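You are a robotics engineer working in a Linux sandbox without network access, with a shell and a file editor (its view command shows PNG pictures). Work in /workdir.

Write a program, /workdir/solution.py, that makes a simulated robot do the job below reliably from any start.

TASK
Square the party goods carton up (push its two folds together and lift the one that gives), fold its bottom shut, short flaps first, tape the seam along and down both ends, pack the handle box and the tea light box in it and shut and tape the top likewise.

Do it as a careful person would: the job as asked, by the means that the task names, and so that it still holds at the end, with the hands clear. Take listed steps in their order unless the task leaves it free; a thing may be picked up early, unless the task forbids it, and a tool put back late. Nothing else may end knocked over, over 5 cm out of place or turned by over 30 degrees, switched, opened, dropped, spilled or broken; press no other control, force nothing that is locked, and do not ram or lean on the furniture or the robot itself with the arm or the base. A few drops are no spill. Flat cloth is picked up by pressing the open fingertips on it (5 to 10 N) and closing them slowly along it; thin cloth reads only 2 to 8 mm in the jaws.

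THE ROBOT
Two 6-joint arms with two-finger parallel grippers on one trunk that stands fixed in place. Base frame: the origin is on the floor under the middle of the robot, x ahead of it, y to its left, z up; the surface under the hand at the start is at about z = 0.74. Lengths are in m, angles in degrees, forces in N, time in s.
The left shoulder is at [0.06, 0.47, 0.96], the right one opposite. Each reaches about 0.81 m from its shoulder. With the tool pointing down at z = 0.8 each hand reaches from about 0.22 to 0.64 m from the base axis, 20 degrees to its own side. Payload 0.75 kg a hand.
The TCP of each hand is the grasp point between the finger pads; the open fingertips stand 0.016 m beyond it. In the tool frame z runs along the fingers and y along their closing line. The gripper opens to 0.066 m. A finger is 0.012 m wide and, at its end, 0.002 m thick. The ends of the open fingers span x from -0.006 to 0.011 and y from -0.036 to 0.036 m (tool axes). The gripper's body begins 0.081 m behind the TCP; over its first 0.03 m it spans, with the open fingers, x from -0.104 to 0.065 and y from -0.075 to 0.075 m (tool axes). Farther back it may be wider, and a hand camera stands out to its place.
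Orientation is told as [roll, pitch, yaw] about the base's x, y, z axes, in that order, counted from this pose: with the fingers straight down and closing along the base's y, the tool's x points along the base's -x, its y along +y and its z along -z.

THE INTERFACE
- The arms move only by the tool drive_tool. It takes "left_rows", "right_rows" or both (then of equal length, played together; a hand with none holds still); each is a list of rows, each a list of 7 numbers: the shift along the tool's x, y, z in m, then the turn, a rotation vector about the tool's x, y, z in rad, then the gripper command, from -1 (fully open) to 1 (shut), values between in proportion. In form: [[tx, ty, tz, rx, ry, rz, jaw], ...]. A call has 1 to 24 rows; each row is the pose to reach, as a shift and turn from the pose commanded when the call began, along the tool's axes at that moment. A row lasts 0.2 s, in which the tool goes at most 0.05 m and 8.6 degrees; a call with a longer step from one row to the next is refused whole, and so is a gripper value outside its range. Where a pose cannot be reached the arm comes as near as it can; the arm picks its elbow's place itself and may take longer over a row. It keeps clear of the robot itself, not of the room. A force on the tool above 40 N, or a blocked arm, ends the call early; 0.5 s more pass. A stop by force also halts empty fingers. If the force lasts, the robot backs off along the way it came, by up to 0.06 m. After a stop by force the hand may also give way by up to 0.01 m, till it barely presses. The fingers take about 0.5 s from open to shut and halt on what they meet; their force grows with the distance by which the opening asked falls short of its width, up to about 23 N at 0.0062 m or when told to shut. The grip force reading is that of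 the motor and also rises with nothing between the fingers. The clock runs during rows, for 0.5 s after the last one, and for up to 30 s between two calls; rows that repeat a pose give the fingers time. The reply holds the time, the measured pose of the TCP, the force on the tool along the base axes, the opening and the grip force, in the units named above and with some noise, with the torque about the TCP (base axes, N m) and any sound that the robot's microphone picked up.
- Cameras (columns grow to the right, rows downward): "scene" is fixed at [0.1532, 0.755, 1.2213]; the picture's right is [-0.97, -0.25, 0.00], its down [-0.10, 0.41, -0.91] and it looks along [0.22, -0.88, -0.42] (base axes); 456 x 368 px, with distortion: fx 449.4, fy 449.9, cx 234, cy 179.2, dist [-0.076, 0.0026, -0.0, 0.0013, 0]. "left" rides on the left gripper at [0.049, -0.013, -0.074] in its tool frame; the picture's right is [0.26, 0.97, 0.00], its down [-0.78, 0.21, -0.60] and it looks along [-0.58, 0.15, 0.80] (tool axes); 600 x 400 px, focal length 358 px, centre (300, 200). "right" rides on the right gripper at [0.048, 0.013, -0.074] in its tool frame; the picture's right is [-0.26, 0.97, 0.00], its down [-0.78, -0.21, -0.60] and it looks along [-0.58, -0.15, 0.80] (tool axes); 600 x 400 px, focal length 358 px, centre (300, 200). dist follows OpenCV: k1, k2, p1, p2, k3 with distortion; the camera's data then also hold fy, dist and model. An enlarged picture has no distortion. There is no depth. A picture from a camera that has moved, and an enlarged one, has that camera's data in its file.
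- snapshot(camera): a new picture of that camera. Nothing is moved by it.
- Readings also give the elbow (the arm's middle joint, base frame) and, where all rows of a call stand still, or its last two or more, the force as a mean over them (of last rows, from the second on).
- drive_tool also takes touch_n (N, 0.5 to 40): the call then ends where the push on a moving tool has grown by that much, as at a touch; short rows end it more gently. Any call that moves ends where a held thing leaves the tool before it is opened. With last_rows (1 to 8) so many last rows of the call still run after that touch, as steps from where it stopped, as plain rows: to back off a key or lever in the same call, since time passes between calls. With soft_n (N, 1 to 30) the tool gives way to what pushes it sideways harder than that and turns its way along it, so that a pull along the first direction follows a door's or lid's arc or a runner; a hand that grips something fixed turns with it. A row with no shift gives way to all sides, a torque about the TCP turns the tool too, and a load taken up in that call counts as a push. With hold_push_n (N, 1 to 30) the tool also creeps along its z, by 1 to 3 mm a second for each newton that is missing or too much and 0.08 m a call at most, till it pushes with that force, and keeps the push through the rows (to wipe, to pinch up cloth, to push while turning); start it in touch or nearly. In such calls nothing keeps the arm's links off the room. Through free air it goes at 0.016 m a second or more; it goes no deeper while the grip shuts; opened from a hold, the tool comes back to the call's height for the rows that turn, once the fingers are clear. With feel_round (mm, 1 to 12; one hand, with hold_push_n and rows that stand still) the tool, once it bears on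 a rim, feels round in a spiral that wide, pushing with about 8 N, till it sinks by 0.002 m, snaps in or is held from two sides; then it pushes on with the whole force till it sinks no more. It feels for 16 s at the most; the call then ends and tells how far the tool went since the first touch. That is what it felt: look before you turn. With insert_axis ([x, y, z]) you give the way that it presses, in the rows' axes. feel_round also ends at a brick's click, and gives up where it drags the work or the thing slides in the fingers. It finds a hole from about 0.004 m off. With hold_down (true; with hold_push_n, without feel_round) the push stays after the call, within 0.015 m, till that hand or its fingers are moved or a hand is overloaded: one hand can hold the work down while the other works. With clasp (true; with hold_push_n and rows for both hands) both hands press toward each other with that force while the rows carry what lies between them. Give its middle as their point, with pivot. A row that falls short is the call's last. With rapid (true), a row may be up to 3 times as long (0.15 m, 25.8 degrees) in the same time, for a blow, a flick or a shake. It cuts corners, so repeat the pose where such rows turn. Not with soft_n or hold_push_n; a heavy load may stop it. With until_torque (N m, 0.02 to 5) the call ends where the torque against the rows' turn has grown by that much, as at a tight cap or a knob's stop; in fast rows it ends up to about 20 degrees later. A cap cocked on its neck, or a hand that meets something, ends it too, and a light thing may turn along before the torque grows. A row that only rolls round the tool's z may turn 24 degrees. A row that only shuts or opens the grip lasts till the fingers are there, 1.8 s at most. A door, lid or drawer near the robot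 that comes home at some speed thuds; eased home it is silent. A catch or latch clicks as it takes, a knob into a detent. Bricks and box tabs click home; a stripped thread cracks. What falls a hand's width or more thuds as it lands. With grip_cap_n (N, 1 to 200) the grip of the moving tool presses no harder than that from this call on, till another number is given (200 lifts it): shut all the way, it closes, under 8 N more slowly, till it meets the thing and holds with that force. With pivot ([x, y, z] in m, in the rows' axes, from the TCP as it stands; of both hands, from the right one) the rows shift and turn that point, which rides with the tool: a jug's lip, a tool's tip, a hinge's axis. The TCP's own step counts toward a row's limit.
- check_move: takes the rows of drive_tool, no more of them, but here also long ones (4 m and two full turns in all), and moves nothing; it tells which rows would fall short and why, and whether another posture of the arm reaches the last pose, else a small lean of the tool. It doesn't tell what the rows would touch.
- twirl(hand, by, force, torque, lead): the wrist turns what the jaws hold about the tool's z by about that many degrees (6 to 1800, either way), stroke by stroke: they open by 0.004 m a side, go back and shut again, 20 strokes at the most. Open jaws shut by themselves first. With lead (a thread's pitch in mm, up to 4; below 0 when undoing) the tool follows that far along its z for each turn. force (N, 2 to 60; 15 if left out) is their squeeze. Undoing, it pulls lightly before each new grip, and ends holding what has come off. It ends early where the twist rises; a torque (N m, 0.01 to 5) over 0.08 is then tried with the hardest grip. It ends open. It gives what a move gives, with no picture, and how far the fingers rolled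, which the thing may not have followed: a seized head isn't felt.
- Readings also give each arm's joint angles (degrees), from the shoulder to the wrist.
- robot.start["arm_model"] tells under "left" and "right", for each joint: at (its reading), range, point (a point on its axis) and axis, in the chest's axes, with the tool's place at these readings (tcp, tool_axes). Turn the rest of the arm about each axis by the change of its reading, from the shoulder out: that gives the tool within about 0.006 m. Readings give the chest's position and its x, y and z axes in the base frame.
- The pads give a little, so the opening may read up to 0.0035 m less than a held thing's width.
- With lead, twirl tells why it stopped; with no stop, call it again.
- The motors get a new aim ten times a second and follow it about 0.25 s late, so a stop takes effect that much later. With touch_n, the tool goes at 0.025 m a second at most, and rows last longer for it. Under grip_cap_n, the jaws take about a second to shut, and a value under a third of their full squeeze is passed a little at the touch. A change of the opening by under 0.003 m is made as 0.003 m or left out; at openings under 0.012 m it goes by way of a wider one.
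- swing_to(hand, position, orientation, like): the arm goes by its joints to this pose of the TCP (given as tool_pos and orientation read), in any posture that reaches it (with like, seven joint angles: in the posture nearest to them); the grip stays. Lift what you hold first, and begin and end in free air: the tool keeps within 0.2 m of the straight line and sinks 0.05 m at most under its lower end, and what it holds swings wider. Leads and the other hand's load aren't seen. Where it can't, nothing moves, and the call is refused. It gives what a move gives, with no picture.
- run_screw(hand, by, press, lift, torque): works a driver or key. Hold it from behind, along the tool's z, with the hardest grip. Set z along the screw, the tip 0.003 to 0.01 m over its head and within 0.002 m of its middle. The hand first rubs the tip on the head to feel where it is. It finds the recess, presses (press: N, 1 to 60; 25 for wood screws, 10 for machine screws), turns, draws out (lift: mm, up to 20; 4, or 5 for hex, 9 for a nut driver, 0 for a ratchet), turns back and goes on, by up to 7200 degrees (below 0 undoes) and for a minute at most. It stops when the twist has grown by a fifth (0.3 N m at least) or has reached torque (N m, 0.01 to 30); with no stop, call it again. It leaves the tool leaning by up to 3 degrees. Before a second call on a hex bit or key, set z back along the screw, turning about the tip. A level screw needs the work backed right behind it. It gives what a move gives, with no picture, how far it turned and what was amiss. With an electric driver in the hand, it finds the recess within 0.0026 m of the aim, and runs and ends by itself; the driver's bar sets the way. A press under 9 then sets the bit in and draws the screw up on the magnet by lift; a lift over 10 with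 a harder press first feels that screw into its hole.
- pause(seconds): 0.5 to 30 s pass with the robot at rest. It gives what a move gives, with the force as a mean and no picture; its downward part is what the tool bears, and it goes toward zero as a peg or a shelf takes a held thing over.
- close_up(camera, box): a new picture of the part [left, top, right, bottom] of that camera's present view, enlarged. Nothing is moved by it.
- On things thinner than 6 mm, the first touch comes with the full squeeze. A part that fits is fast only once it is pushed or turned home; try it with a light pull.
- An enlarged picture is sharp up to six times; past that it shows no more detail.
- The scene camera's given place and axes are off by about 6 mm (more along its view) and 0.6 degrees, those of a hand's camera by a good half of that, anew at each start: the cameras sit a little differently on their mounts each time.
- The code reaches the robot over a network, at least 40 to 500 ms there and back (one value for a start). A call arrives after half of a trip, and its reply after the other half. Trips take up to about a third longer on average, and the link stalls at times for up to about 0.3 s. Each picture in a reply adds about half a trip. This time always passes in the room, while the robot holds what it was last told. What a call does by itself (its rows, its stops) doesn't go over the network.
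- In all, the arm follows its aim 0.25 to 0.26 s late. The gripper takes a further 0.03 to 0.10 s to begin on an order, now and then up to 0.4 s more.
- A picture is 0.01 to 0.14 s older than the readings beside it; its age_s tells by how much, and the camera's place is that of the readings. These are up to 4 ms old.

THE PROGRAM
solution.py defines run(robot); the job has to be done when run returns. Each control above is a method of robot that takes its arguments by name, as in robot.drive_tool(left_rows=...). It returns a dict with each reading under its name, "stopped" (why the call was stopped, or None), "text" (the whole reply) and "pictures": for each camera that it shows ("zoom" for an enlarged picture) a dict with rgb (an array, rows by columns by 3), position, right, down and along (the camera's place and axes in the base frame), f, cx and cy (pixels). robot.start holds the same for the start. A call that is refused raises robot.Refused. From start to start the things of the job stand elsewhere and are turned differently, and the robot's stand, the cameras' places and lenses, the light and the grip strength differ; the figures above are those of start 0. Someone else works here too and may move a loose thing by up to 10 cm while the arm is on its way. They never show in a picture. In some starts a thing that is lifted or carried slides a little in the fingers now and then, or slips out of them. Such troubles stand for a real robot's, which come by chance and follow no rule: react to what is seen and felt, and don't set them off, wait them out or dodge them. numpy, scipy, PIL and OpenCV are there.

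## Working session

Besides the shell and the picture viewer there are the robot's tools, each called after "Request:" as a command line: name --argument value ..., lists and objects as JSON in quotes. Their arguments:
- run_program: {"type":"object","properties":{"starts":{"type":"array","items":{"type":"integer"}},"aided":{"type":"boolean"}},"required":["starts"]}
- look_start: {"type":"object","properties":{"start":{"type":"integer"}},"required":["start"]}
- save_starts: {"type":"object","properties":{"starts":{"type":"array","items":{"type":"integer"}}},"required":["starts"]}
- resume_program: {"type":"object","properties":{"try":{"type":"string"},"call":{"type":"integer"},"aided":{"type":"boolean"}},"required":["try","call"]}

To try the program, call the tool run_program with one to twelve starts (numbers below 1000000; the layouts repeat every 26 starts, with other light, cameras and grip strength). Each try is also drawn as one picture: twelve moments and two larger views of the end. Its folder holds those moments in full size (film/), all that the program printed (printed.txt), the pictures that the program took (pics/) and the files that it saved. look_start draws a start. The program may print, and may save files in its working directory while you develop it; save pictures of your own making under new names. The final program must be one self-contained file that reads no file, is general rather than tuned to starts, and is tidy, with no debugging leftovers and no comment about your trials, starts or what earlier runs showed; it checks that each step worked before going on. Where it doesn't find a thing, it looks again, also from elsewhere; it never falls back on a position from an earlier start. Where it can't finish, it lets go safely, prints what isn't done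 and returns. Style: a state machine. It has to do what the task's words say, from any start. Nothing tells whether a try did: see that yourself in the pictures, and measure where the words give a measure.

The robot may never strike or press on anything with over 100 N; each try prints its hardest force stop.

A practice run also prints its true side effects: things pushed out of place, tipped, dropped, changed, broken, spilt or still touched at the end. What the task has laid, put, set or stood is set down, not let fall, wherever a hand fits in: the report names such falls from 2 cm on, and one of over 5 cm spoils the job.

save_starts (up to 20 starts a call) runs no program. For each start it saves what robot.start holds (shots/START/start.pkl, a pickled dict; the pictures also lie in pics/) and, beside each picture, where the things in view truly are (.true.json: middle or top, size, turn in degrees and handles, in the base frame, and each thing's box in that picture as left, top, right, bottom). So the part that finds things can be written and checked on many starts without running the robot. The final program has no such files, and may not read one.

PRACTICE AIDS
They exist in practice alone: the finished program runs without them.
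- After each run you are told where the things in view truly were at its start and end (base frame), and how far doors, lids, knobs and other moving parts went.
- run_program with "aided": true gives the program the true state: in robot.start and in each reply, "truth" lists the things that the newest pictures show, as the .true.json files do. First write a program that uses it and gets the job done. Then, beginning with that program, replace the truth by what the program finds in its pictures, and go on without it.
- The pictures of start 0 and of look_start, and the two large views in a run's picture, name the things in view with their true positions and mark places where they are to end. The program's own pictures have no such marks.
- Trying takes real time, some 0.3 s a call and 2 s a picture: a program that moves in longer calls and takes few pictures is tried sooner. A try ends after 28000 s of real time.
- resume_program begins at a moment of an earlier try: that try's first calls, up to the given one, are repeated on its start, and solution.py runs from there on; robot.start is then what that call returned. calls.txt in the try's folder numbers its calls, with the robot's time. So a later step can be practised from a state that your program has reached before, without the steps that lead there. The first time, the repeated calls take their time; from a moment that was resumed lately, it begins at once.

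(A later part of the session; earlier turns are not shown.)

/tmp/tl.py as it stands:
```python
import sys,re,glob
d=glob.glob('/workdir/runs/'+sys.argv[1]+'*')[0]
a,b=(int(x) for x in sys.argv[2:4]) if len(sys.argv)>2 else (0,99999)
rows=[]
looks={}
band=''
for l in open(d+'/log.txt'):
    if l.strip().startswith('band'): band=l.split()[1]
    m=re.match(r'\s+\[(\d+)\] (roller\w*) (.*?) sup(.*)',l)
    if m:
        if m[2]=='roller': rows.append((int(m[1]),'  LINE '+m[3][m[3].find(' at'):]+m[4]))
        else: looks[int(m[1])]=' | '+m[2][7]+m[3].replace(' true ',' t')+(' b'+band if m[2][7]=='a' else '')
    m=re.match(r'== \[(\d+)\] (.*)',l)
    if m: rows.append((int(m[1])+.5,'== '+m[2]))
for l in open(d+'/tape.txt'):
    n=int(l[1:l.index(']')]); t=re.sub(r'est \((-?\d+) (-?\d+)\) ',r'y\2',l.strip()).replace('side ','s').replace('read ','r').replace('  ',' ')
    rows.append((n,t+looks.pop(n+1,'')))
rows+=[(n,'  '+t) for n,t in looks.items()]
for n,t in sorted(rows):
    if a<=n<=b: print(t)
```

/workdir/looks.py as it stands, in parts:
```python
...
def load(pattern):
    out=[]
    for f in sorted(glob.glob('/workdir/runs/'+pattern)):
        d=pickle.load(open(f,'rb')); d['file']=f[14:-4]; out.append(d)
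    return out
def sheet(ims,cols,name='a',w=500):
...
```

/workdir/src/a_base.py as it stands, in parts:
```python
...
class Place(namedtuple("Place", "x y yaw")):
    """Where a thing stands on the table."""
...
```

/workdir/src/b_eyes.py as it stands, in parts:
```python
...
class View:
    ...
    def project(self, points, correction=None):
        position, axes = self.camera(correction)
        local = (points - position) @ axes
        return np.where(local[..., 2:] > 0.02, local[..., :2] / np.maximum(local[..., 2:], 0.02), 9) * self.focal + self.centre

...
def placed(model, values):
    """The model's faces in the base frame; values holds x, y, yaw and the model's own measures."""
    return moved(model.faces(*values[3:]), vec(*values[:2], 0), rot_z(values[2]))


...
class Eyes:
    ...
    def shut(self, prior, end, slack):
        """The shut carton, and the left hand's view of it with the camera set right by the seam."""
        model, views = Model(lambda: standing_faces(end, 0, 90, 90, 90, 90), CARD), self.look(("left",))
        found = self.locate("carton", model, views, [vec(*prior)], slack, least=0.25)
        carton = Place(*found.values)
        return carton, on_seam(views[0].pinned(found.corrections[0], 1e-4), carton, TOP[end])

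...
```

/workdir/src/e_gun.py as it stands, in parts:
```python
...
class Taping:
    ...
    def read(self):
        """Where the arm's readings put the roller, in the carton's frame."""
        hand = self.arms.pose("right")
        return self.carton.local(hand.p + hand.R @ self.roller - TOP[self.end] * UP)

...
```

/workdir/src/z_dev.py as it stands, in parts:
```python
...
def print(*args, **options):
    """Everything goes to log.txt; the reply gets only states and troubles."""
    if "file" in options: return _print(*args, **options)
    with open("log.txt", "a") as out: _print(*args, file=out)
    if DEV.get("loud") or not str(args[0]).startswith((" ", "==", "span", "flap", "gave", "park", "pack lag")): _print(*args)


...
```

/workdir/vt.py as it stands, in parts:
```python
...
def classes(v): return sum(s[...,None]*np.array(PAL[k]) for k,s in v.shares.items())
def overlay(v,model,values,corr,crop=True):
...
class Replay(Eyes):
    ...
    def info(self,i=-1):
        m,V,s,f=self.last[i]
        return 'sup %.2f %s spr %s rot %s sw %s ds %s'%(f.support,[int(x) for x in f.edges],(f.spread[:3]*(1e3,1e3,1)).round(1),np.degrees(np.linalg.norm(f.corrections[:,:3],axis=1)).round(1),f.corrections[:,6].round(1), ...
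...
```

Request:
run_program --starts '[39,29,26,47,48,27]' --aided true

```text
start 39: the program ran to its end; ended at 1319 s after 751 calls; force stops 0; side effects: none; picture: runs/132_start39/film.png
truly, at the start (base frame, m): party goods carton middle [0.43, -0.03, 0.742], turned -90.0 degrees; handle box middle [0.366, 0.178, 0.759], turned 103.0 degrees; party goods carton inside top [0.375, -0.03, 0.828], turned -90.0 degrees; tea light box middle [0.586, 0.275, 0.758], turned 90.0 degrees; party goods carton front bottom flap middle [0.326, -0.03, 0.742], turned to 0.0 degrees (shut 90.0, open 0.0); party goods carton left bottom flap middle [0.33, 0.005, 0.749], turned to 0.0 degrees (shut 90.0, open 0.0); party goods carton back bottom flap middle [0.326, -0.2, 0.752], turned to 0.0 degrees (shut 90.0, open 0.0); party goods carton left wall middle [0.43, 0.005, 0.749], turned to 2.0 degrees (shut 90.0, open 0.0); party goods carton back wall middle [0.43, -0.2, 0.752], turned to 178.0 degrees (shut 90.0, open 0.0); party goods carton left top flap middle [0.53, 0.005, 0.749], turned to 0.0 degrees (shut 90.0, open 0.0); party goods carton front top flap middle [0.534, -0.03, 0.742], turned to 0.0 degrees (shut 90.0, open 0.0); party goods carton back top flap middle [0.534, -0.2, 0.752], turned to 0.0 degrees (shut 90.0, open 0.0)
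truly, at the end (base frame, m): party goods carton middle [0.368, -0.192, 0.802], turned 162.0 degrees; party goods carton back top flap middle [0.401, -0.066, 0.863], turned to 90.3 degrees (shut 90.0, open 0.0); party goods carton back wall middle [0.414, -0.025, 0.802], turned to 92.3 degrees (shut 90.0, open 0.0); party goods carton right top flap middle [0.316, -0.083, 0.857], turned to 93.1 degrees (shut 90.0, open 0.0); party goods carton left top flap middle [0.465, -0.134, 0.859], turned to 90.5 degrees (shut 90.0, open 0.0); party goods carton front top flap middle [0.381, -0.151, 0.863], turned to 90.2 degrees (shut 90.0, open 0.0); party goods carton right wall middle [0.275, -0.072, 0.802], turned to 87.7 degrees (shut 90.0, open 0.0); party goods carton left wall middle [0.507, -0.145, 0.802], turned to 87.7 degrees (shut 90.0, open 0.0); blue tape gun middle [0.44, -0.5, 0.769], turned 10.0 degrees
truly, parts that move: party goods carton front bottom flap turns from 90 (shut) to 0 (open) degrees: 0 at the start, -3.3 to 90.5 on the way, 90 at the end; party goods carton left bottom flap turns from 90 (shut) to 0 (open) degrees: 0 at the start, 0 to 167.6 on the way, 89.8 at the end; party goods carton back bottom flap turns from 90 (shut) to 0 (open) degrees: 0 at the start, -2 to 90.4 on the way, 90 at the end; party goods carton left wall turns from 90 (shut) to 0 (open) degrees: 2 at the start, 2 to 129.7 on the way, 87.7 at the end; party goods carton back wall turns from 90 (shut) to 0 (open) degrees: 178 at the start, 50.3 to 178 on the way, 92.3 at the end; party goods carton left top flap turns from 90 (shut) to 0 (open) degrees: 0 at the start, 0 to 149 on the way, 90.5 at the end; party goods carton front top flap turns from 90 (shut) to 0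 (open) degrees: 0 at the start, -2.7 to 90.4 on the way, 90.2 at the end; party goods carton back top flap turns from 90 (shut) to 0 (open) degrees: 0 at the start, -4.8 to 90.4 on the way, 90.3 at the end
rips {'far': 4, 'top': 12, 'near': 3}
pack: the handle box is not seen
pack handle box -0.0017016813189376645 [-0.0088 -0.0341  0.7845]
pack tea light box 0.008671351648142034 [-0.0115  0.0318  0.7929]
tape_far_end: the roller is not found over the seam
rips {}
rips {'far': 5, 'top': 13, 'near': 4}
END top None []

start 29: the program ran to its end; ended at 707 s after 395 calls; force stops 0; side effects: tape gun is still touched; picture: runs/132_start29/film.png
truly, at the start (base frame, m): party goods carton middle [0.53, -0.24, 0.742], turned -103.0 degrees; handle box middle [0.357, 0.13, 0.759], turned 51.0 degrees; party goods carton inside top [0.477, -0.227, 0.828], turned -103.0 degrees; tea light box middle [0.533, 0.037, 0.758], turned -1.0 degrees; small bucket middle [0.51, 0.594, 0.794], turned -102.0 degrees; party goods carton back bottom flap middle [0.39, -0.381, 0.752], turned to 0.0 degrees (shut 90.0, open 0.0); cord end middle [0.337, 0.523, 0.746], turned 180.0 degrees; party goods carton front bottom flap middle [0.429, -0.216, 0.742], turned to 0.0 degrees (shut 90.0, open 0.0); small bucket middle [0.525, 0.762, 0.794], turned -76.0 degrees; party goods carton right bottom flap middle [0.385, -0.416, 0.745], turned to -0.0 degrees (shut 90.0, open 0.0); party goods carton left bottom flap middle [0.441, -0.182, 0.749], turned to 0.0 degrees (shut 90.0, open 0.0); party goods carton back wall middle [0.491, -0.405, 0.752], turned to 178.0 degrees (shut 90.0, open 0.0); party goods carton left wall middle [0.538, -0.206, 0.749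], turned to 2.0 degrees (shut 90.0, open 0.0); party goods carton back top flap middle [0.592, -0.429, 0.752], turned to 0.0 degrees (shut 90.0, open 0.0); party goods carton front top flap middle [0.631, -0.264, 0.742], turned to 0.0 degrees (shut 90.0, open 0.0); party goods carton left top flap middle [0.635, -0.229, 0.749], turned to 0.0 degrees (shut 90.0, open 0.0)
truly, at the end (base frame, m): handle box middle [0.37, 0.221, 0.759], turned -1.0 degrees; party goods carton inside top [0.354, -0.128, 0.941], turned -13.0 degrees; tea light box middle [0.554, 0.221, 0.758], turned 0.0 degrees; blue tape gun middle [0.217, -0.418, 0.755], turned 6.0 degrees; party goods carton front bottom flap middle [0.344, -0.171, 0.947], turned to 90.4 degrees (shut 90.0, open 0.0); party goods carton right bottom flap middle [0.434, -0.145, 0.941], turned to 93.0 degrees (shut 90.0, open 0.0); party goods carton right wall middle [0.476, -0.156, 0.886], turned to 87.8 degrees (shut 90.0, open 0.0); party goods carton left bottom flap middle [0.279, -0.113, 0.939], turned to 95.0 degrees (shut 90.0, open 0.0); party goods carton back bottom flap middle [0.369, -0.087, 0.947], turned to 90.3 degrees (shut 90.0, open 0.0)
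truly, parts that move: party goods carton back bottom flap turns from 90 (shut) to 0 (open) degrees: 0 at the start, -4.3 to 90.4 on the way, 90.3 at the end; party goods carton front bottom flap turns from 90 (shut) to 0 (open) degrees: 0 at the start, -5.6 to 90.8 on the way, 90.4 at the end; party goods carton right bottom flap turns from 90 (shut) to 0 (open) degrees: -0 at the start, -0.6 to 165 on the way, 93 at the end; party goods carton left bottom flap turns from 90 (shut) to 0 (open) degrees: 0 at the start, 0 to 167.6 on the way, 95 at the end; party goods carton back wall turns from 90 (shut) to 0 (open) degrees: 178 at the start, 49.8 to 178 on the way, 92.2 at the end; party goods carton left wall turns from 90 (shut) to 0 (open) degrees: 2 at the start, 2 to 130.2 on the way, 87.8 at the end; party goods carton back top flap turns from 90 (shut) to 0 (open) degrees: 0 at the start, -8.8 to 6 on the way, 1.8 at the end; party goods carton front top flap turns from 90 (shut) to 0 (open) degrees: 0 at the start, -1.3 to 11 on the way, 2.7 at the end
fold_long_flaps: a long flap has escaped the hand
return_gun: stopped in row 21 (right hand): the held thing left the tool
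check_gun_home: the tape gun is not seen
check_gun_home: the tape gun is not seen
check_gun_home: the tape gun is not seen
check_gun_home: the tape gun is not seen
END bottom recover ['tape the bottom', 'pack the handle box', 'pack the tea light box', 'fold the top shut', 'tape the top', 'put the tape gun back']

start 26: the program ran to its end; ended at 1809 s after 1170 calls; force stops 0; side effects: none; picture: runs/132_start26/film.png
truly, at the start (base frame, m): handle box middle [0.27, 0.193, 0.759], turned -99.0 degrees; party goods carton inside top [0.222, -0.15, 0.828], turned -64.0 degrees; tea light box middle [0.443, 0.113, 0.758], turned -46.0 degrees; party goods carton back top flap middle [0.438, -0.233, 0.752], turned to 0.0 degrees (shut 90.0, open 0.0); party goods carton back wall middle [0.345, -0.279, 0.752], turned to 178.0 degrees (shut 90.0, open 0.0); party goods carton front top flap middle [0.364, -0.08, 0.742], turned to 0.0 degrees (shut 90.0, open 0.0); party goods carton back bottom flap middle [0.252, -0.324, 0.752], turned to 0.0 degrees (shut 90.0, open 0.0); party goods carton left top flap middle [0.345, -0.051, 0.749], turned to 0.0 degrees (shut 90.0, open 0.0); party goods carton left wall middle [0.255, -0.094, 0.749], turned to 2.0 degrees (shut 90.0, open 0.0); carton leaflet middle [0.694, -0.292, 0.873], turned -97.0 degrees; party goods carton front bottom flap middle [0.177, -0.172, 0.742], turned to 0.0 degrees (shut 90.0, open 0.0); party goods carton left bottom flap middle [0.165, -0.138, 0.749], turned to 0.0 degrees (shut 90.0, open 0.0); blue tape gun middle [0.374, -0.638, 0.769], turned 13.0 degrees
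truly, at the end (base frame, m): party goods carton middle [0.354, -0.15, 0.802], turned 164.0 degrees; party goods carton front top flap middle [0.366, -0.109, 0.863], turned to 89.9 degrees (shut 90.0, open 0.0)
truly, parts that move: party goods carton back top flap turns from 90 (shut) to 0 (open) degrees: 0 at the start, -11.2 to 90.5 on the way, 90.5 at the end; party goods carton back wall turns from 90 (shut) to 0 (open) degrees: 178 at the start, 46.3 to 178 on the way, 90.7 at the end; party goods carton front top flap turns from 90 (shut) to 0 (open) degrees: 0 at the start, -2.6 to 90.3 on the way, 89.9 at the end; party goods carton back bottom flap turns from 90 (shut) to 0 (open) degrees: 0 at the start, -4.5 to 90.4 on the way, 90 at the end; party goods carton left top flap turns from 90 (shut) to 0 (open) degrees: 0 at the start, -1.7 to 148.8 on the way, 93.2 at the end; party goods carton left wall turns from 90 (shut) to 0 (open) degrees: 2 at the start, 2 to 133.7 on the way, 89.3 at the end; party goods carton front bottom flap turns from 90 (shut) to 0 (open) degrees: 0 at the start, -2.6 to 90.3 on the way, 89.8 at the end; party goods carton left bottom flap turns from 90 (shut) to 0 (open) degrees: 0 at the start, -0.1 to 163.5 on the way, 89.7 at the end
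tape_near_end: the roller does not meet the near wall
rips {'far': 4, 'top': 11, 'near': 4}
pack handle box -0.0032016813189376103 [-0.009  -0.0319  0.7826]
pack tea light box 0.0034713516481420514 [-0.0142  0.0343  0.7844]
rips {'far': 4, 'top': 12, 'near': 1}
tape_far_end: the gun has slipped in the hand
rips {'far': 7, 'top': 19, 'near': 1}
fold_long_flaps: a long flap has escaped the hand
tape_far_end: the gun has slipped in the hand
rips {'far': 11, 'top': 19, 'near': 1}
tape_far_end: the gun has slipped in the hand
return_gun: stopped in row 11 (right hand): the held thing left the tool
END top recover ['tape the top', 'put the tape gun back']

start 47: the program ran to its end; ended at 1057 s after 547 calls; force stops 2, the hardest at 40 N; side effects: parcel back bottom is still touched; tape gun is still touched; picture: runs/132_start47/film.png
truly, at the start (base frame, m): handle box middle [0.527, 0.256, 0.759], turned -52.0 degrees; party goods carton inside top [0.37, -0.091, 0.828], turned -70.0 degrees; tea light box middle [0.654, 0.102, 0.758], turned 23.0 degrees; cord end middle [0.341, 0.573, 0.746], turned 0.0 degrees; cord end middle [0.387, 0.573, 0.746], turned 180.0 degrees; small bucket middle [0.56, 0.644, 0.794], turned -102.0 degrees; party goods carton left bottom flap middle [0.315, -0.074, 0.749], turned to 0.0 degrees (shut 90.0, open 0.0); party goods carton front bottom flap middle [0.324, -0.108, 0.742], turned to 0.0 degrees (shut 90.0, open 0.0); small bucket middle [0.575, 0.812, 0.794], turned -76.0 degrees; party goods carton left wall middle [0.409, -0.039, 0.749], turned to 2.0 degrees (shut 90.0, open 0.0); party goods carton back bottom flap middle [0.383, -0.267, 0.752], turned to 0.0 degrees (shut 90.0, open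 0.0); party goods carton back wall middle [0.48, -0.231, 0.752], turned to 178.0 degrees (shut 90.0, open 0.0); small bucket middle [0.565, 0.98, 0.794], turned -86.0 degrees; party goods carton left top flap middle [0.502, -0.004, 0.749], turned to 0.0 degrees (shut 90.0, open 0.0); party goods carton front top flap middle [0.518, -0.035, 0.742], turned to 0.0 degrees (shut 90.0, open 0.0)
truly, at the end (base frame, m): handle box middle [0.369, 0.232, 0.759], turned -2.0 degrees; party goods carton inside top [0.355, -0.157, 0.94], turned -10.0 degrees; tea light box middle [0.546, 0.223, 0.758], turned -1.0 degrees; party goods carton back bottom flap middle [0.369, -0.115, 0.946], turned to 90.3 degrees (shut 90.0, open 0.0); party goods carton back wall middle [0.376, -0.072, 0.886], turned to 92.3 degrees (shut 90.0, open 0.0); party goods carton left bottom flap middle [0.28, -0.146, 0.939], turned to 94.8 degrees (shut 90.0, open 0.0); party goods carton front bottom flap middle [0.348, -0.2, 0.946], turned to 90.3 degrees (shut 90.0, open 0.0); party goods carton right bottom flap middle [0.436, -0.169, 0.942], turned to 91.4 degrees (shut 90.0, open 0.0); blue tape gun middle [0.228, -0.125, 1.077], turned -7.0 degrees; party goods carton left wall middle [0.238, -0.137, 0.886], turned to 87.7 degrees (shut 90.0, open 0.0); party goods carton right wall middle [0.478, -0.178, 0.886], turned to 87.7 degrees (shut 90.0, open 0.0); party goods carton back top flap middle [0.377, -0.068, 0.783], turned to -6.0 degrees (shut 90.0, open 0.0); party goods carton left top flap middle [0.239, -0.137, 0.786], turned to 0.8 degrees (shut 90.0, open 0.0)
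truly, parts that move: party goods carton left bottom flap turns from 90 (shut) to 0 (open) degrees: 0 at the start, 0 to 166.1 on the way, 94.8 at the end; party goods carton front bottom flap turns from 90 (shut) to 0 (open) degrees: 0 at the start, -2.8 to 90.7 on the way, 90.3 at the end; party goods carton left wall turns from 90 (shut) to 0 (open) degrees: 2 at the start, 2 to 129.6 on the way, 87.7 at the end; party goods carton back bottom flap turns from 90 (shut) to 0 (open) degrees: 0 at the start, -3.3 to 90.7 on the way, 90.3 at the end; party goods carton back wall turns from 90 (shut) to 0 (open) degrees: 178 at the start, 50.4 to 178 on the way, 92.3 at the end; party goods carton left top flap turns from 90 (shut) to 0 (open) degrees: 0 at the start, -0.1 to 1.4 on the way, 0.8 at the end; party goods carton front top flap turns from 90 (shut) to 0 (open) degrees: 0 at the start, -0.7 to 12.8 on the way, 7.3 at the end; party goods carton back top flap turns from 90 (shut) to 0 (open) degrees: 0 at the start, -11 to 5.4 on the way, -6 at the end
make_room: a finger has landed on the tea light box
make_room: a finger has landed on the tea light box
fold_long_flaps: a long flap has escaped the hand
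fold_long_flaps: a long flap has escaped the hand
tape_seam: stopped in row 7 (left hand): the force on the tool passed its limit at 40 N (the readings are from after the stop)
rips {'far': 4, 'top': 9}
tape_seam: stopped in row 7 (left hand): the force on the tool passed its limit at 40 N (the readings are from after the stop)
END bottom recover ['tape the bottom', 'pack the handle box', 'pack the tea light box', 'fold the top shut', 'tape the top', 'put the tape gun back']

start 48: the program ran to its end; ended at 1520 s after 740 calls; force stops 0; side effects: none; picture: runs/132_start48/film.png
truly, at the start (base frame, m): party goods carton middle [0.386, -0.298, 0.742], turned -93.0 degrees; handle box middle [0.278, 0.023, 0.759], turned -6.0 degrees; party goods carton inside top [0.332, -0.295, 0.828], turned -93.0 degrees; tea light box middle [0.404, -0.06, 0.758], turned 87.0 degrees; small bucket middle [0.41, 0.544, 0.794], turned -102.0 degrees; small bucket middle [0.425, 0.712, 0.794], turned -76.0 degrees; cord end middle [0.237, 0.473, 0.746], turned 180.0 degrees; party goods carton back wall middle [0.379, -0.467, 0.752], turned to 178.0 degrees (shut 90.0, open 0.0); party goods carton back bottom flap middle [0.275, -0.463, 0.752], turned to 0.0 degrees (shut 90.0, open 0.0); party goods carton back top flap middle [0.482, -0.472, 0.752], turned to 0.0 degrees (shut 90.0, open 0.0); blue tape gun middle [0.444, -0.684, 0.769], turned 20.0 degrees; party goods carton front bottom flap middle [0.283, -0.293, 0.742], turned to 0.0 degrees (shut 90.0, open 0.0); party goods carton left wall middle [0.388, -0.262, 0.749], turned to 2.0 degrees (shut 90.0, open 0.0); party goods carton left bottom flap middle [0.288, -0.258, 0.749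], turned to 0.0 degrees (shut 90.0, open 0.0); party goods carton front top flap middle [0.49, -0.302, 0.742], turned to 0.0 degrees (shut 90.0, open 0.0); party goods carton left top flap middle [0.488, -0.267, 0.749], turned to 0.0 degrees (shut 90.0, open 0.0)
truly, at the end (base frame, m): party goods carton middle [0.371, -0.192, 0.802], turned 168.0 degrees; party goods carton back top flap middle [0.394, -0.063, 0.863], turned to 90.4 degrees (shut 90.0, open 0.0); party goods carton back wall middle [0.403, -0.021, 0.802], turned to 91.5 degrees (shut 90.0, open 0.0); party goods carton left top flap middle [0.464, -0.123, 0.858], turned to 91.1 degrees (shut 90.0, open 0.0); party goods carton right top flap middle [0.31, -0.089, 0.857], turned to 93.1 degrees (shut 90.0, open 0.0); party goods carton front top flap middle [0.38, -0.149, 0.863], turned to 90.0 degrees (shut 90.0, open 0.0); party goods carton left wall middle [0.506, -0.131, 0.802], turned to 88.5 degrees (shut 90.0, open 0.0); party goods carton right wall middle [0.268, -0.081, 0.802], turned to 88.5 degrees (shut 90.0, open 0.0)
truly, parts that move: party goods carton back wall turns from 90 (shut) to 0 (open) degrees: 178 at the start, 45.2 to 178 on the way, 91.5 at the end; party goods carton back bottom flap turns from 90 (shut) to 0 (open) degrees: 0 at the start, -3.6 to 90.4 on the way, 90 at the end; party goods carton back top flap turns from 90 (shut) to 0 (open) degrees: 0 at the start, -7.8 to 90.4 on the way, 90.4 at the end; party goods carton front bottom flap turns from 90 (shut) to 0 (open) degrees: 0 at the start, -3 to 90.4 on the way, 90 at the end; party goods carton left wall turns from 90 (shut) to 0 (open) degrees: 2 at the start, 2 to 134.8 on the way, 88.5 at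 the end; party goods carton left bottom flap turns from 90 (shut) to 0 (open) degrees: 0 at the start, -0.9 to 164.6 on the way, 89.7 at the end; party goods carton front top flap turns from 90 (shut) to 0 (open) degrees: 0 at the start, -3 to 90.3 on the way, 90 at the end; party goods carton left top flap turns from 90 (shut) to 0 (open) degrees: 0 at the start, -1.3 to 149.2 on the way, 91.1 at the end
rips {'far': 4, 'top': 14, 'near': 3}
pack handle box -0.0029016813189376434 [-0.0093 -0.0349  0.7852]
pack: the tea light box is not seen
pack tea light box -0.0038286483518579217 [-0.01    0.0328  0.7811]
rips {'far': 4, 'top': 11, 'near': 4}
END top None []

start 27: the program ran to its end; ended at 764 s after 494 calls; force stops 0; side effects: parcel back bottom is still touched; parcel front bottom is still touched; picture: runs/132_start27/film.png
truly, at the start (base frame, m): handle box middle [0.391, 0.161, 0.759], turned -55.0 degrees; party goods carton inside top [0.342, -0.176, 0.828], turned -83.0 degrees; tea light box middle [0.528, 0.097, 0.758], turned 88.0 degrees; party goods carton back wall middle [0.418, -0.338, 0.752], turned to 178.0 degrees (shut 90.0, open 0.0); party goods carton back top flap middle [0.521, -0.324, 0.752], turned to 0.0 degrees (shut 90.0, open 0.0); small bucket middle [0.575, 0.712, 0.794], turned -76.0 degrees; party goods carton back bottom flap middle [0.315, -0.351, 0.752], turned to 0.0 degrees (shut 90.0, open 0.0); cord end middle [0.341, 0.473, 0.746], turned 0.0 degrees; cord end middle [0.387, 0.473, 0.746], turned 180.0 degrees; party goods carton front top flap middle [0.499, -0.156, 0.742], turned to 0.0 degrees (shut 90.0, open 0.0); party goods carton left wall middle [0.392, -0.134, 0.749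], turned to 2.0 degrees (shut 90.0, open 0.0); small bucket middle [0.56, 0.544, 0.794], turned -102.0 degrees; party goods carton left top flap middle [0.491, -0.121, 0.749], turned to 0.0 degrees (shut 90.0, open 0.0); party goods carton front bottom flap middle [0.293, -0.182, 0.742], turned to 0.0 degrees (shut 90.0, open 0.0); party goods carton left bottom flap middle [0.293, -0.147, 0.749], turned to 0.0 degrees (shut 90.0, open 0.0); small bucket middle [0.565, 0.88, 0.794], turned -86.0 degrees
truly, at the end (base frame, m): party goods carton middle [0.295, -0.202, 0.886], turned -24.0 degrees; handle box middle [0.362, 0.209, 0.759], turned -2.0 degrees; party goods carton inside top [0.329, -0.123, 0.941], turned -24.0 degrees; tea light box middle [0.546, 0.21, 0.758], turned 179.0 degrees; party goods carton left bottom flap middle [0.26, -0.094, 0.942], turned to 91.6 degrees (shut 90.0, open 0.0); party goods carton left wall middle [0.221, -0.075, 0.886], turned to 87.7 degrees (shut 90.0, open 0.0); party goods carton front bottom flap middle [0.312, -0.163, 0.947], turned to 90.3 degrees (shut 90.0, open 0.0); party goods carton back bottom flap middle [0.353, -0.086, 0.947], turned to 90.3 degrees (shut 90.0, open 0.0); party goods carton right bottom flap middle [0.405, -0.154, 0.943], turned to 90.9 degrees (shut 90.0, open 0.0); party goods carton left top flap middle [0.222, -0.075, 0.786], turned to -0.0 degrees (shut 90.0, open 0.0); party goods carton front top flap middle [0.296, -0.201, 0.783], turned to 1.9 degrees (shut 90.0, open 0.0); party goods carton right wall middle [0.444, -0.173, 0.888], turned to 87.7 degrees (shut 90.0, open 0.0); party goods carton right top flap middle [0.445, -0.173, 0.788], turned to -0.0 degrees (shut 90.0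, open 0.0)
truly, parts that move: party goods carton back wall turns from 90 (shut) to 0 (open) degrees: 178 at the start, 46.2 to 178 on the way, 92.3 at the end; party goods carton back top flap turns from 90 (shut) to 0 (open) degrees: 0 at the start, -1.9 to 13.9 on the way, -1.3 at the end; party goods carton back bottom flap turns from 90 (shut) to 0 (open) degrees: 0 at the start, -4.2 to 90.3 on the way, 90.3 at the end; party goods carton front top flap turns from 90 (shut) to 0 (open) degrees: 0 at the start, -12.5 to 2.8 on the way, 1.9 at the end; party goods carton left wall turns from 90 (shut) to 0 (open) degrees: 2 at the start, 2 to 133.8 on the way, 87.7 at the end; party goods carton left top flap turns from 90 (shut) to 0 (open) degrees: 0 at the start, 0 to 0 on the way, -0 at the end; party goods carton front bottom flap turns from 90 (shut) to 0 (open) degrees: 0 at the start, -4.9 to 90.4 on the way, 90.3 at the end; party goods carton left bottom flap turns from 90 (shut) to 0 (open) degrees: 0 at the start, -0.1 to 163.5 on the way, 91.6 at the end
fold_long_flaps: a long flap has escaped the hand
fold_long_flaps: a long flap has escaped the hand
tape_far_end: the roller does not get along the seam
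rips {'far': 3, 'top': 1}
fold_long_flaps: a long flap has escaped the hand
fold_long_flaps: a long flap has escaped the hand
fold_long_flaps: a long flap has escaped the hand
END bottom recover ['tape the bottom', 'pack the handle box', 'pack the tea light box', 'fold the top shut', 'tape the top']
```

```bash
cd /workdir; awk '/turn_for_taping/{f=1} f' runs/132_start27/log.txt | grep -v "band\|roller_ahead\|^flap\|^span\|   left \|   right " | cut -c1-190 | head -90
```

```text
== [159] bottom turn_for_taping t=257
   [163] standing (406 -41 89.5) skew -2 short [90. 85.] long [-0. -2.] | lbf=104 lw=88 rbf=104 sup 0.77
== [170] bottom turn_for_taping t=277
   [174] standing (368 -131 168.5)err(2 2 0.5) skew -3 short [85. 81.] long [ 0. -0.] | lbf=98 lw=88 rbf=99 sup 0.80
== [189] bottom turn_for_taping t=306
   [193] standing (377 -92 162.0)err(-1 7 0.0) skew -3 short [ 73. 102.] long [20. 39.] | bbf=34 fbf=17 lbf=97 lw=88 rbf=97 sup 0.77 0.81 0.81
== [202] bottom turn_for_taping t=331
   [206] standing (362 -125 170.4)err(0 4 0.4) skew -2 short [96. 90.] long [19. 36.] | bbf=34 fbf=17 lbf=92 lw=88 rbf=91 sup 0.78 0.87 0.86
== [206] bottom fold_long_flaps t=335
   [219] standing (357 -130 171.2)err(-7 -5 0.2) skew -2 short [89. 77.] long [89. 94.] | bbf=90 btf=-2 fbf=90 ftf=3 lbf=93 lw=88 rbf=91 sup 0.91 0.84
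   [220] seam_closed False sup 0.21
   !! ('a long flap has escaped the hand',) [('fold_long_flaps', 1952)]
fold_long_flaps: a long flap has escaped the hand
== [220] bottom recover t=363
== [225] bottom turn_for_taping t=373
   [229] standing (359 -112 170.7)err(-1 4 -0.3) skew -2 short [90. 97.] long [57. 55.] | bbf=53 fbf=53 lbf=92 lw=88 rbf=91 sup 0.67 0.71 0.87
== [229] bottom fold_long_flaps t=375
   [242] standing (352 -122 170.8)err(-6 -4 -0.2) skew -2 short [87. 74.] long [88. 95.] | bbf=90 fbf=90 lbf=92 lw=88 rbf=91 sup 0.91 0.87
   [243] seam_closed False sup 0.18
   !! ('a long flap has escaped the hand',) [('fold_long_flaps', 1952)]
fold_long_flaps: a long flap has escaped the hand
== [243] bottom recover t=403
== [248] bottom turn_for_taping t=414
   [252] standing (352 -116 167.4)err(-1 4 0.4) skew -2 short [89. 98.] long [57. 55.] | bbf=53 fbf=53 lbf=91 lw=88 rbf=91 sup 0.66 0.69 0.93
== [252] bottom fold_long_flaps t=416
   [265] standing (344 -127 167.5)err(-7 -5 -0.5) skew -2 short [88. 81.] long [89. 95.] | bbf=90 fbf=90 ftf=2 lbf=92 lw=88 rbf=91 sup 0.89 0.82
      seam -13 -3.0 0.43
   [266] seam_closed True sup 0.57
== [266] bottom take_gun t=444
   [269] gun (552 -592 27.8) sup 0.68
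   [272] gun_below (566 -603 26.6)err(7 5 -1.4) sup 0.94 0.96
   [275] gun_below (562 -607 26.5)err(4 2 -1.5) sup 0.95 0.95
== [285] bottom tape_far_end t=491
   [288] roller UNSEEN sup 0.20
      seam -12 -1.2 0.45
   [290] roller (344 -127 167.5)err(-7 -3 0.5) at (-178 -4 961) hand (91 23 233) err (-27 0 -9) sup 0.67 0.76
      seam -12 -1.5 0.44
   [292] roller (344 -127 167.5)err(-7 -3 0.5) at (-162 -2 978) hand (87 24 231) err (-24 -1 -6) sup 0.71 0.75
   !! ('the roller does not get along the seam',) [('tape_far_end', 1973), ('over_far_edge', 1645), ('roll_till', 1682)]
tape_far_end: the roller does not get along the seam
== [410] bottom recover t=600
== [415] bottom return_gun t=613
== [423] bottom check_gun_home t=639
   [426] gun (536 -599 28.0)err(-6 13 -1.0) sup 0.67
== [426] bottom check_tape t=643
   [430] standing (345 -123 161.6)err(1 2 -0.4) skew -2 short [89. 83.] long [87. 91.] | bbf=90 fbf=90 lbf=92 lw=88 rbf=91 sup 0.91 0.84
rips {'far': 3, 'top': 1}
== [430] bottom turn_for_taping t=649
   [434] standing (344 -121 161.6)err(1 3 -0.4) skew -2 short [89. 84.] long [89. 91.] | bbf=90 fbf=90 lbf=92 lw=88 rbf=91 sup 0.70 0.67 0.84 0.91
== [434] bottom fold_long_flaps t=652
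   [447] standing (338 -132 161.7)err(-4 -5 -0.3) skew -2 short [87. 76.] long [84. 93.] | bbf=90 fbf=90 lbf=92 lw=88 rbf=91 sup 0.89 0.84
   [448] seam_closed False sup 0.21
   !! ('a long flap has escaped the hand',) [('fold_long_flaps', 1952)]
fold_long_flaps: a long flap has escaped the hand
== [448] bottom recover t=680
== [453] bottom turn_for_taping t=690
   [457] standing (337 -123 158.5)err(-1 0 0.5) skew -2 short [89. 84.] long [86. 90.] | bbf=90 fbf=90 lbf=92 lw=88 rbf=91 sup 0.68 0.65 0.77 0.84
== [457] bottom fold_long_flaps t=693
   [470] standing (328 -133 158.2)err(-7 -6 0.2) skew -2 short [87. 76.] long [83. 93.] | bbf=90 fbf=90 ftf=2 lbf=92 lw=88 rbf=91 sup 0.87 0.79
   [471] seam_closed False sup 0.21
   !! ('a long flap has escaped the hand',) [('fold_long_flaps', 1952)]
fold_long_flaps: a long flap has escaped the hand
== [471] bottom recover t=721
== [476] bottom turn_for_taping t=732
   [480] standing (336 -120 156.3)err(-0 1 0.3) skew -2 short [89. 82.] long [87. 90.] | bbf=90 fbf=90 lbf=92 lw=88 rbf=91 sup 0.69 0.65 0.78 0.86
== [480] bottom fold_long_flaps t=734
   [493] standing (328 -131 156.1)err(-5 -7 0.1) skew -2 short [87. 75.] long [84. 93.] | bbf=90 fbf=90 ftf=2 lbf=92 lw=88 rbf=91 sup 0.87 0.80
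   [494] seam_closed False sup 0.25
   !! ('a long flap has escaped the hand',) [('fold_long_flaps', 1952)]
fold_long_flaps: a long flap has escaped the hand
== [494] bottom recover t=762
END bottom recover ['tape the bottom', 'pack the handle box', 'pack the tea light box', 'fold the top shut', 'tape the top']
```

```bash
cd /workdir && cat > /tmp/q.py <<'E'
exec(open('/workdir/vt.py').read())
import io,contextlib as cl
ims=[]
for p in sys.argv[1:]:
    run,call=p.split('@'); d=load('%s/look_%03d_*'%(run,int(call)))[0]
    r=Replay(d); a=d['args']; prior=Place(*a[0][2]); end=a[1]
    try: r.shut(prior,end,(1e-4,1e-4,0.1))
    except Unseen: pass
    m,V,s,f=r.last[0]; print(p,r.info(0), np.degrees(f.corrections[0,:3]), f.corrections[0,3:6]*1e3)
    v=V[0]; im=overlay(v,m,f.values,f.corrections[0],crop=False)
    faces=placed(m,f.values)
    for c,col in ((None,(0,255,0)),):
        for fc in faces:
            pts=fc[0]+np.array([0*fc[1],fc[1],fc[1]+fc[2],fc[2],0*fc[1]])
            pp=np.concatenate([np.linspace(a,b,30) for a,b in zip(pts,pts[1:])])
            for q in v.project(pp,c)*3:
                if abs(q).max()<3000: cv2.circle(im,tuple(int(x) for x in q),2,col,-1)
    ims.append((im,p)); ims.append((classes(v),p))
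sheet(ims,2,w=780)
E
python3 /tmp/q.py 132_start27@220 132_start27@288 132_start27@290
```

```text
      seam -20 -0.9 0.39
132_start27@220 sup 0.21 [18] spr [0.1 0.1 0.1] rot [8.7] sw [-0.] ds [-0.  0.  0.] [-7.895 -1.962 -2.984] [ 0.947 -1.327  0.341]
      seam -12 -2.4 0.45
132_start27@288 sup 0.20 [16] spr [0.1 0.1 0.1] rot [7.3] sw [-0.1] ds [0. 0. 0.] [-5.547 -1.398 -4.561] [-2.376 -4.476  2.809]
      seam -12 -1.2 0.45
132_start27@290 sup 0.67 [54] spr [0.1 0.1 0.1] rot [8.3] sw [-0.1] ds [0. 0. 0.] [-7.388  0.961 -3.704] [-3.181 -4.123  9.496]
```

View /workdir/view/a.png

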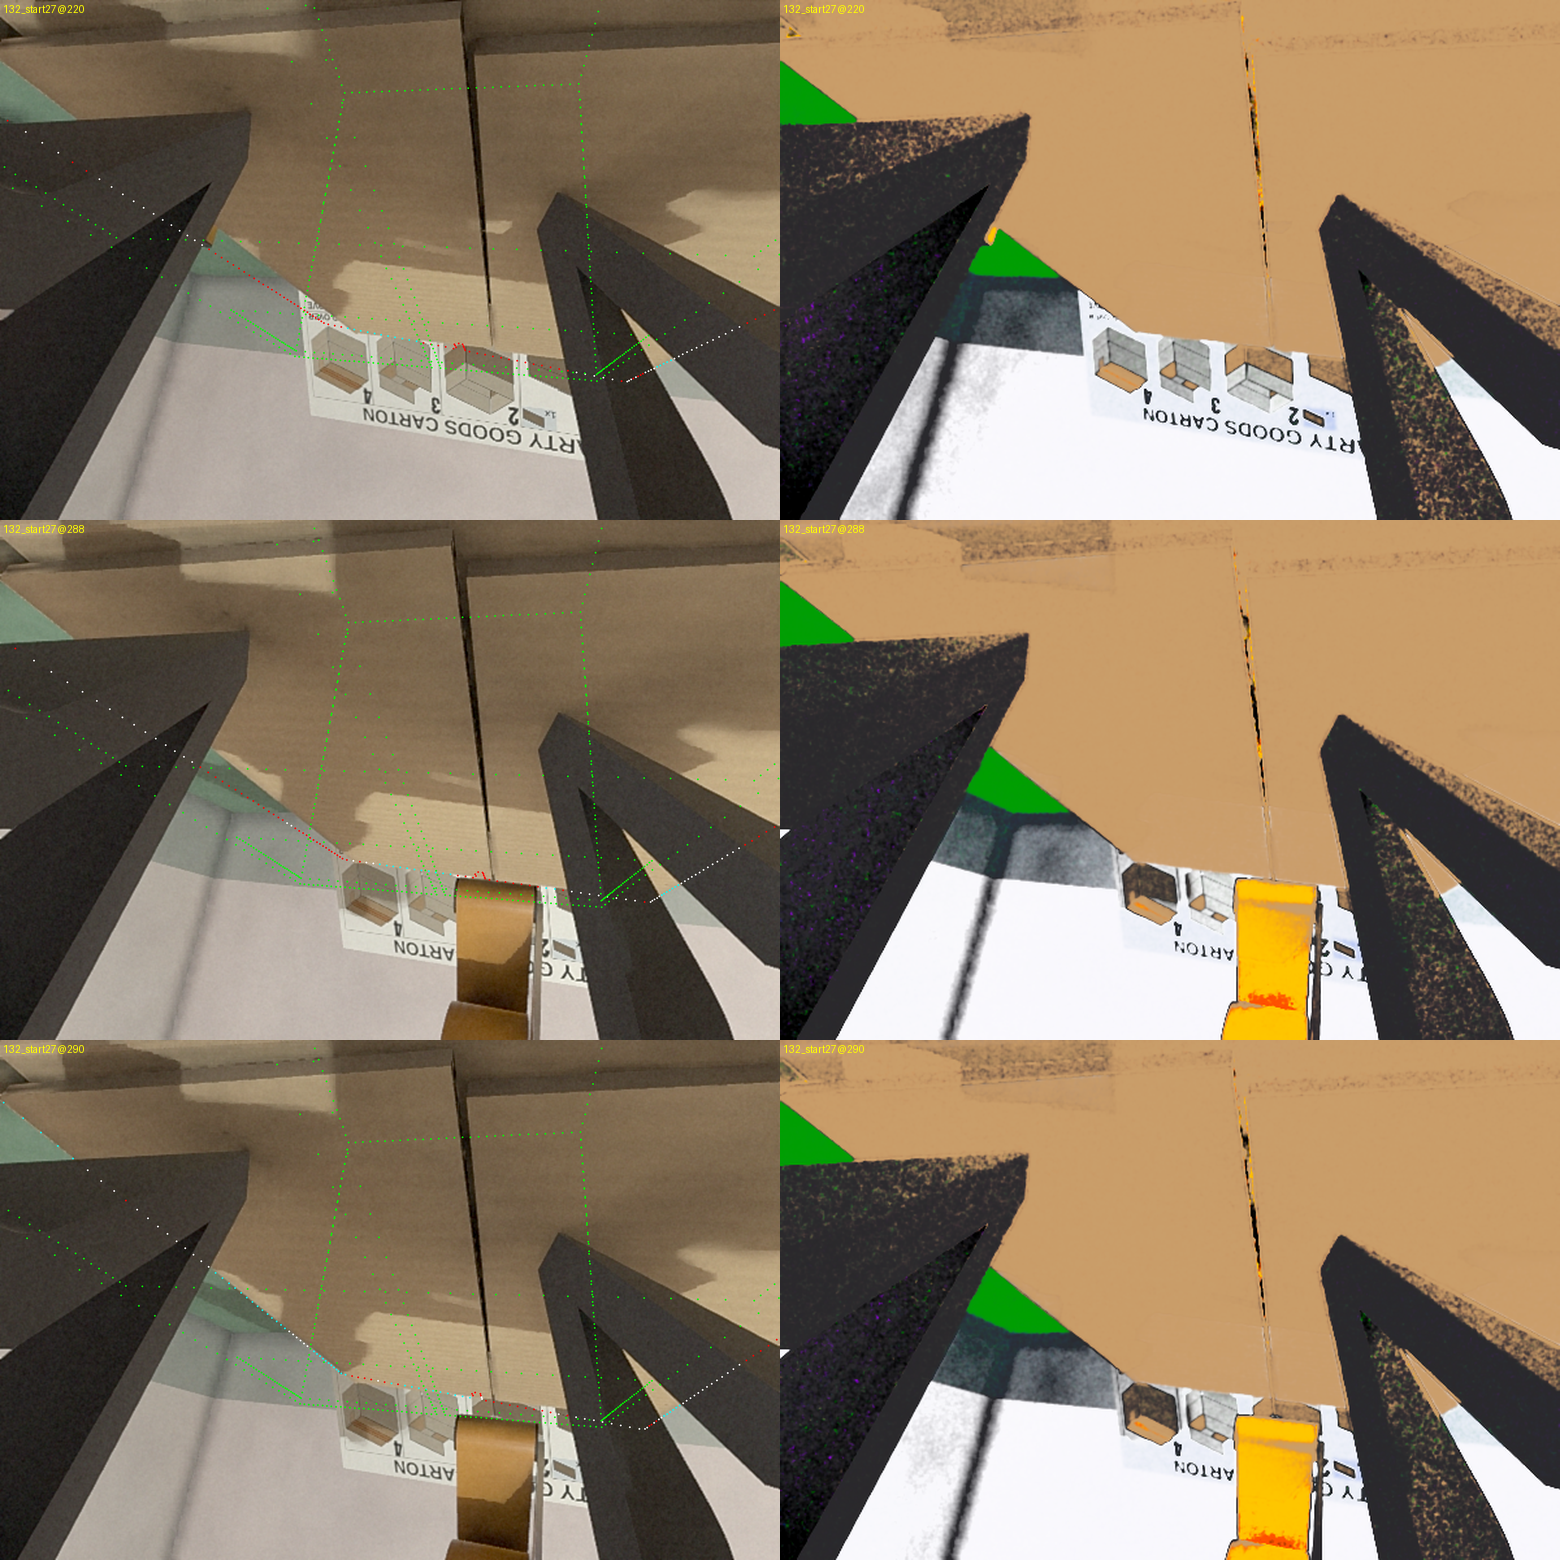

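```bash
cd /workdir && python3 /tmp/tl.py 132_start27 | cut -c1-150 | head -70; grep -h "\] roller (" runs/1[123]*/log.txt | grep " err (" | sed 's/.* at /at /' | awk '{print}' | tail -42
```

```text
== bottom survey t=0
== bottom make_room t=3
== bottom make_room t=47
== bottom make_room t=87
== bottom place_blank t=90
== bottom place_blank t=109
== bottom square_up t=112
== bottom stand_up t=160
== bottom check_standing t=190
== bottom break_short_flaps t=196
== bottom break_short_flaps t=224
== bottom crease_short_flaps t=227
== bottom check_short_flaps t=252
== bottom turn_for_taping t=257
== bottom turn_for_taping t=277
== bottom turn_for_taping t=306
== bottom turn_for_taping t=331
== bottom fold_long_flaps t=335
== bottom recover t=363
== bottom turn_for_taping t=373
== bottom fold_long_flaps t=375
== bottom recover t=403
== bottom turn_for_taping t=414
== bottom fold_long_flaps t=416
== bottom take_gun t=444
== bottom tape_far_end t=491
  LINE N 0.20
  LINE  at (-178 -4 961) hand (91 23 233) err (-27 0 -9) 0.67 0.76
  LINE  at (-162 -2 978) hand (87 24 231) err (-24 -1 -6) 0.71 0.75
[293] (-166 25 11) s-2 r(-164 -1 15) y-1 T-0.13 w22.0
[294] (-156 -54 3) s-2 r(-155 3 -57) y3 T-0.17 w21.8 | a(-155 2) t(-136 6) b1.53
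[296] (-102 -54 -5) s-18 r(-120 -3 -59) y-4 T0.76 w22.6 | a(-136 -11) t(-136 -6) b1.54
[298] (-99 -54 -5) s-9 r(-114 3 -59) y-5 T0.82 w22.9 | a(-136 -7) t(-136 -0) b1.47
[300] (-98 -38 -3) s-3 r(-112 12 -57) y1 T0.64 w22.7 | a(-136 -3) t(-137 6) b1.31
[302] (-94 -22 0) s-0 r(-110 14 -40) y-1 T0.69 w22.7 | a(-136 -3) t(-135 9) b1.17
[304] (-91 -9 3) s2 r(-107 14 -23) y-2 T0.39 w22.7 | a(-136 -1) t(-133 7) b1.11
[306] (-84 -9 3) s3 r(-104 17 -22) y1 T0.63 w22.7 rip | a(-136 -1) t(-133 8) b1.01
[308] (-80 1 6) s4 r(-101 19 -11) y1 T0.66 w22.7
[309] (-80 8 8) s4 r(-99 19 -5) y1 T0.54 w22.7 rip
[310] (-80 15 9) s4 r(-98 16 2) y-1 T0.44 w22.7
[311] (-80 22 10) s4 r(-98 16 6) y-1 T0.63 w22.7
[312] (-80 29 12) s4 r(-93 13 15) y-4 T0.58 w22.7
[313] (-80 36 13) s4 r(-88 9 22) y-9 T0.18 w22.7
[314] (-80 43 15) s4 r(-78 4 27) y-14 T-0.24 w21.8
[315] (-166 25 11) s-5 r(-163 -3 31) y-20 T-0.26 w21.8
[316] (-156 -54 3) s-5 r(-153 1 -48) y-17 T-0.05 w21.8 snap | a(-153 -19) t(-150 -11) b1.42
[318] (-102 -54 -5) s12 r(-114 22 -49) y2 T0.75 w22.6 | a(-136 -1) t(-136 9) b1.20
[320] (-99 -54 -5) s22 r(-113 29 -50) y7 T0.74 w22.6 | a(-136 7) t(-137 15) b1.22
[322] (-97 -38 -3) s25 r(-108 35 -41) y13 T0.42 w22.7 | a(-136 10) t(-135 20) b1.12
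[324] (-90 -38 -3) s25 r(-106 37 -38) y12 T0.47 w22.7 | a(-136 11) t(-136 22) b1.04
[326] (-84 -38 -3) s26 r(-104 40 -37) y13 T0.69 w22.9 | a(-136 11) t(-134 23) b0.91
[328] (-81 -22 0) s26 r(-102 38 -24) y9 T0.70 w22.9 | a(-136 10) t(-131 23) b0.92
[330] (-78 -9 3) s27 r(-97 40 -8) y11 T0.54 w22.9 | a(-136 10) t(-130 23) b0.82
[332] (-73 -9 3) s28 r(-96 41 -6) y11 T0.72 w22.9 | a(-136 10) t(-127 21) b0.74
[334] (-71 1 6) s28 r(-92 41 5) y10 T0.75 w22.9
[335] (-71 8 8) s28 r(-91 42 12) y11 T0.86 w22.9
[336] (-71 15 9) s28 r(-84 40 19) y9 T0.59 w22.9
[337] (-71 22 10) s28 r(-84 38 23) y7 T0.27 w22.7
[338] (-71 29 12) s28 r(-79 37 29) y6 T0.19 w22.7
[339] (-71 36 13) s28 r(-68 30 32) y-1 T-0.22 w21.8
[340] (-166 25 11) s14 r(-162 16 49) y-15 T-0.21 w21.8
[341] (-156 -54 3) s14 r(-153 19 -29) y-12 T0.04 w21.8 | a(-153 -6) t(-144 4) b1.27
[343] (-102 -54 -5) s-4 r(-118 10 -26) y-14 T0.73 w22.2 | a(-136 -13) t(-135 -4) b1.23
[345] (-99 -38 -3) s-3 r(-113 9 -21) y-14 T0.28 w22.4 | a(-136 -15) t(-134 -6) b1.25
[347] (-91 -38 -3) s1 r(-105 13 -13) y-10 T0.77 w22.7 | a(-136 -12) t(-133 -3) b1.19
[349] (-89 -22 0) s1 r(-104 14 -5) y-11 T0.31 w22.7 | a(-136 -12) t(-132 -4) b1.18
[351] (-81 -22 0) s2 r(-100 17 -6) y-9 T1.04 w22.9 rip | a(-136 -10) t(-130 0) b1.07
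[353] (-82 -9 3) s2 r(-98 14 8) y-13 T0.63 w22.9 | a(-136 -14) t(-130 -2) b1.01
[355] (-78 1 6) s4 r(-95 15 18) y-14 T0.59 w22.9
[356] (-78 8 8) s4 r(-87 11 25) y-17 T0.24 w22.9
at (-162 45 987) hand (128 27 177) err (2 2 1) sup 0.76 0.82
at (-178 3 958) hand (131 18 180) err (-12 2 1) sup 0.73 0.84
at (-162 43 986) hand (134 21 179) err (-1 2 2) sup 0.87 0.84
at (-163 -0 956) hand (135 22 181) err (-4 2 1) sup 0.86 0.88
at (-153 50 912) hand (135 25 169) err (5 5 3) sup 0.86 0.80
at (-157 -2 875) hand (136 26 171) err (6 6 5) sup 0.87 0.87
at (-182 68 998) hand (148 7 168) err (-23 8 3) sup 0.84 0.78
at (-181 26 966) hand (157 15 175) err (-17 10 -11) sup 0.71 0.90
at (-158 -5 989) hand (147 15 169) err (-11 5 -2) sup 0.84 0.70
at (-160 38 957) hand (182 22 151) err (-21 5 -7) sup 0.76 0.78
at (-153 1 942) hand (194 39 157) err (-11 4 -23) sup 0.74 0.86
at (-173 1 976) hand (190 23 149) err (-23 5 -10) sup 0.83 0.90
at (-158 -0 973) hand (189 28 146) err (-16 4 -9) sup 0.77 0.85
at (-174 -73 983) hand (29 21 233) err (-3 -4 -8) sup 0.75 0.80
at (-148 -9 979) hand (22 28 223) err (6 -6 -0) sup 0.62 0.85
at (-169 83 991) hand (170 20 158) err (-17 10 3) sup 0.86 0.84
at (-176 48 982) hand (140 18 183) err (-12 -0 1) sup 0.85 0.79
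at (-172 2 972) hand (144 21 186) err (-10 -1 -9) sup 0.80 0.77
at (-155 -1 981) hand (138 26 181) err (-5 -4 -4) sup 0.82 0.65
at (-170 10 976) hand (76 30 226) err (-22 -15 -3) sup 0.81 0.70
at (-167 19 968) hand (93 31 230) err (-23 -18 -11) sup 0.79 0.71
at (-158 -107 986) hand (82 39 223) err (-11 -37 7) sup 0.83 0.84
at (-174 10 969) hand (108 25 219) err (-30 -17 -5) sup 0.77 0.72
at (-172 19 968) hand (76 29 235) err (-25 -19 -11) sup 0.78 0.62
at (-155 -102 986) hand (86 39 219) err (-10 -36 9) sup 0.83 0.84
at (-156 52 977) hand (145 32 180) err (-13 4 1) sup 0.89 0.93
at (-164 -3 961) hand (143 32 180) err (-15 3 -1) sup 0.90 0.91
at (-169 7 962) hand (160 31 174) err (-24 10 -3) sup 0.82 0.80
at (-148 -17 963) hand (148 50 193) err (-14 8 -1) sup 0.82 0.66
at (-172 -1 952) hand (156 44 199) err (-25 8 -6) sup 0.83 0.70
at (-157 52 988) hand (142 31 177) err (-15 7 0) sup 0.71 0.94
at (-163 -0 968) hand (139 32 178) err (-14 2 -1) sup 0.75 0.91
at (-178 -4 961) hand (91 23 233) err (-27 0 -9) sup 0.67 0.76
at (-162 -2 978) hand (87 24 231) err (-24 -1 -6) sup 0.71 0.75
at (-160 37 889) hand (76 37 227) err (-16 -1 -3) sup 0.64 0.85
at (-170 -1 961) hand (85 28 221) err (-9 -1 -1) sup 0.55 0.72
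at (-166 -2 974) hand (85 27 222) err (-10 1 -2) sup 0.56 0.71
at (-186 6 973) hand (106 26 227) err (-32 3 -14) sup 0.49 0.85
at (-152 -1 991) hand (101 37 218) err (-15 4 -11) sup 0.55 0.80
at (-177 -2 974) hand (103 29 224) err (-27 0 -13) sup 0.54 0.80
```

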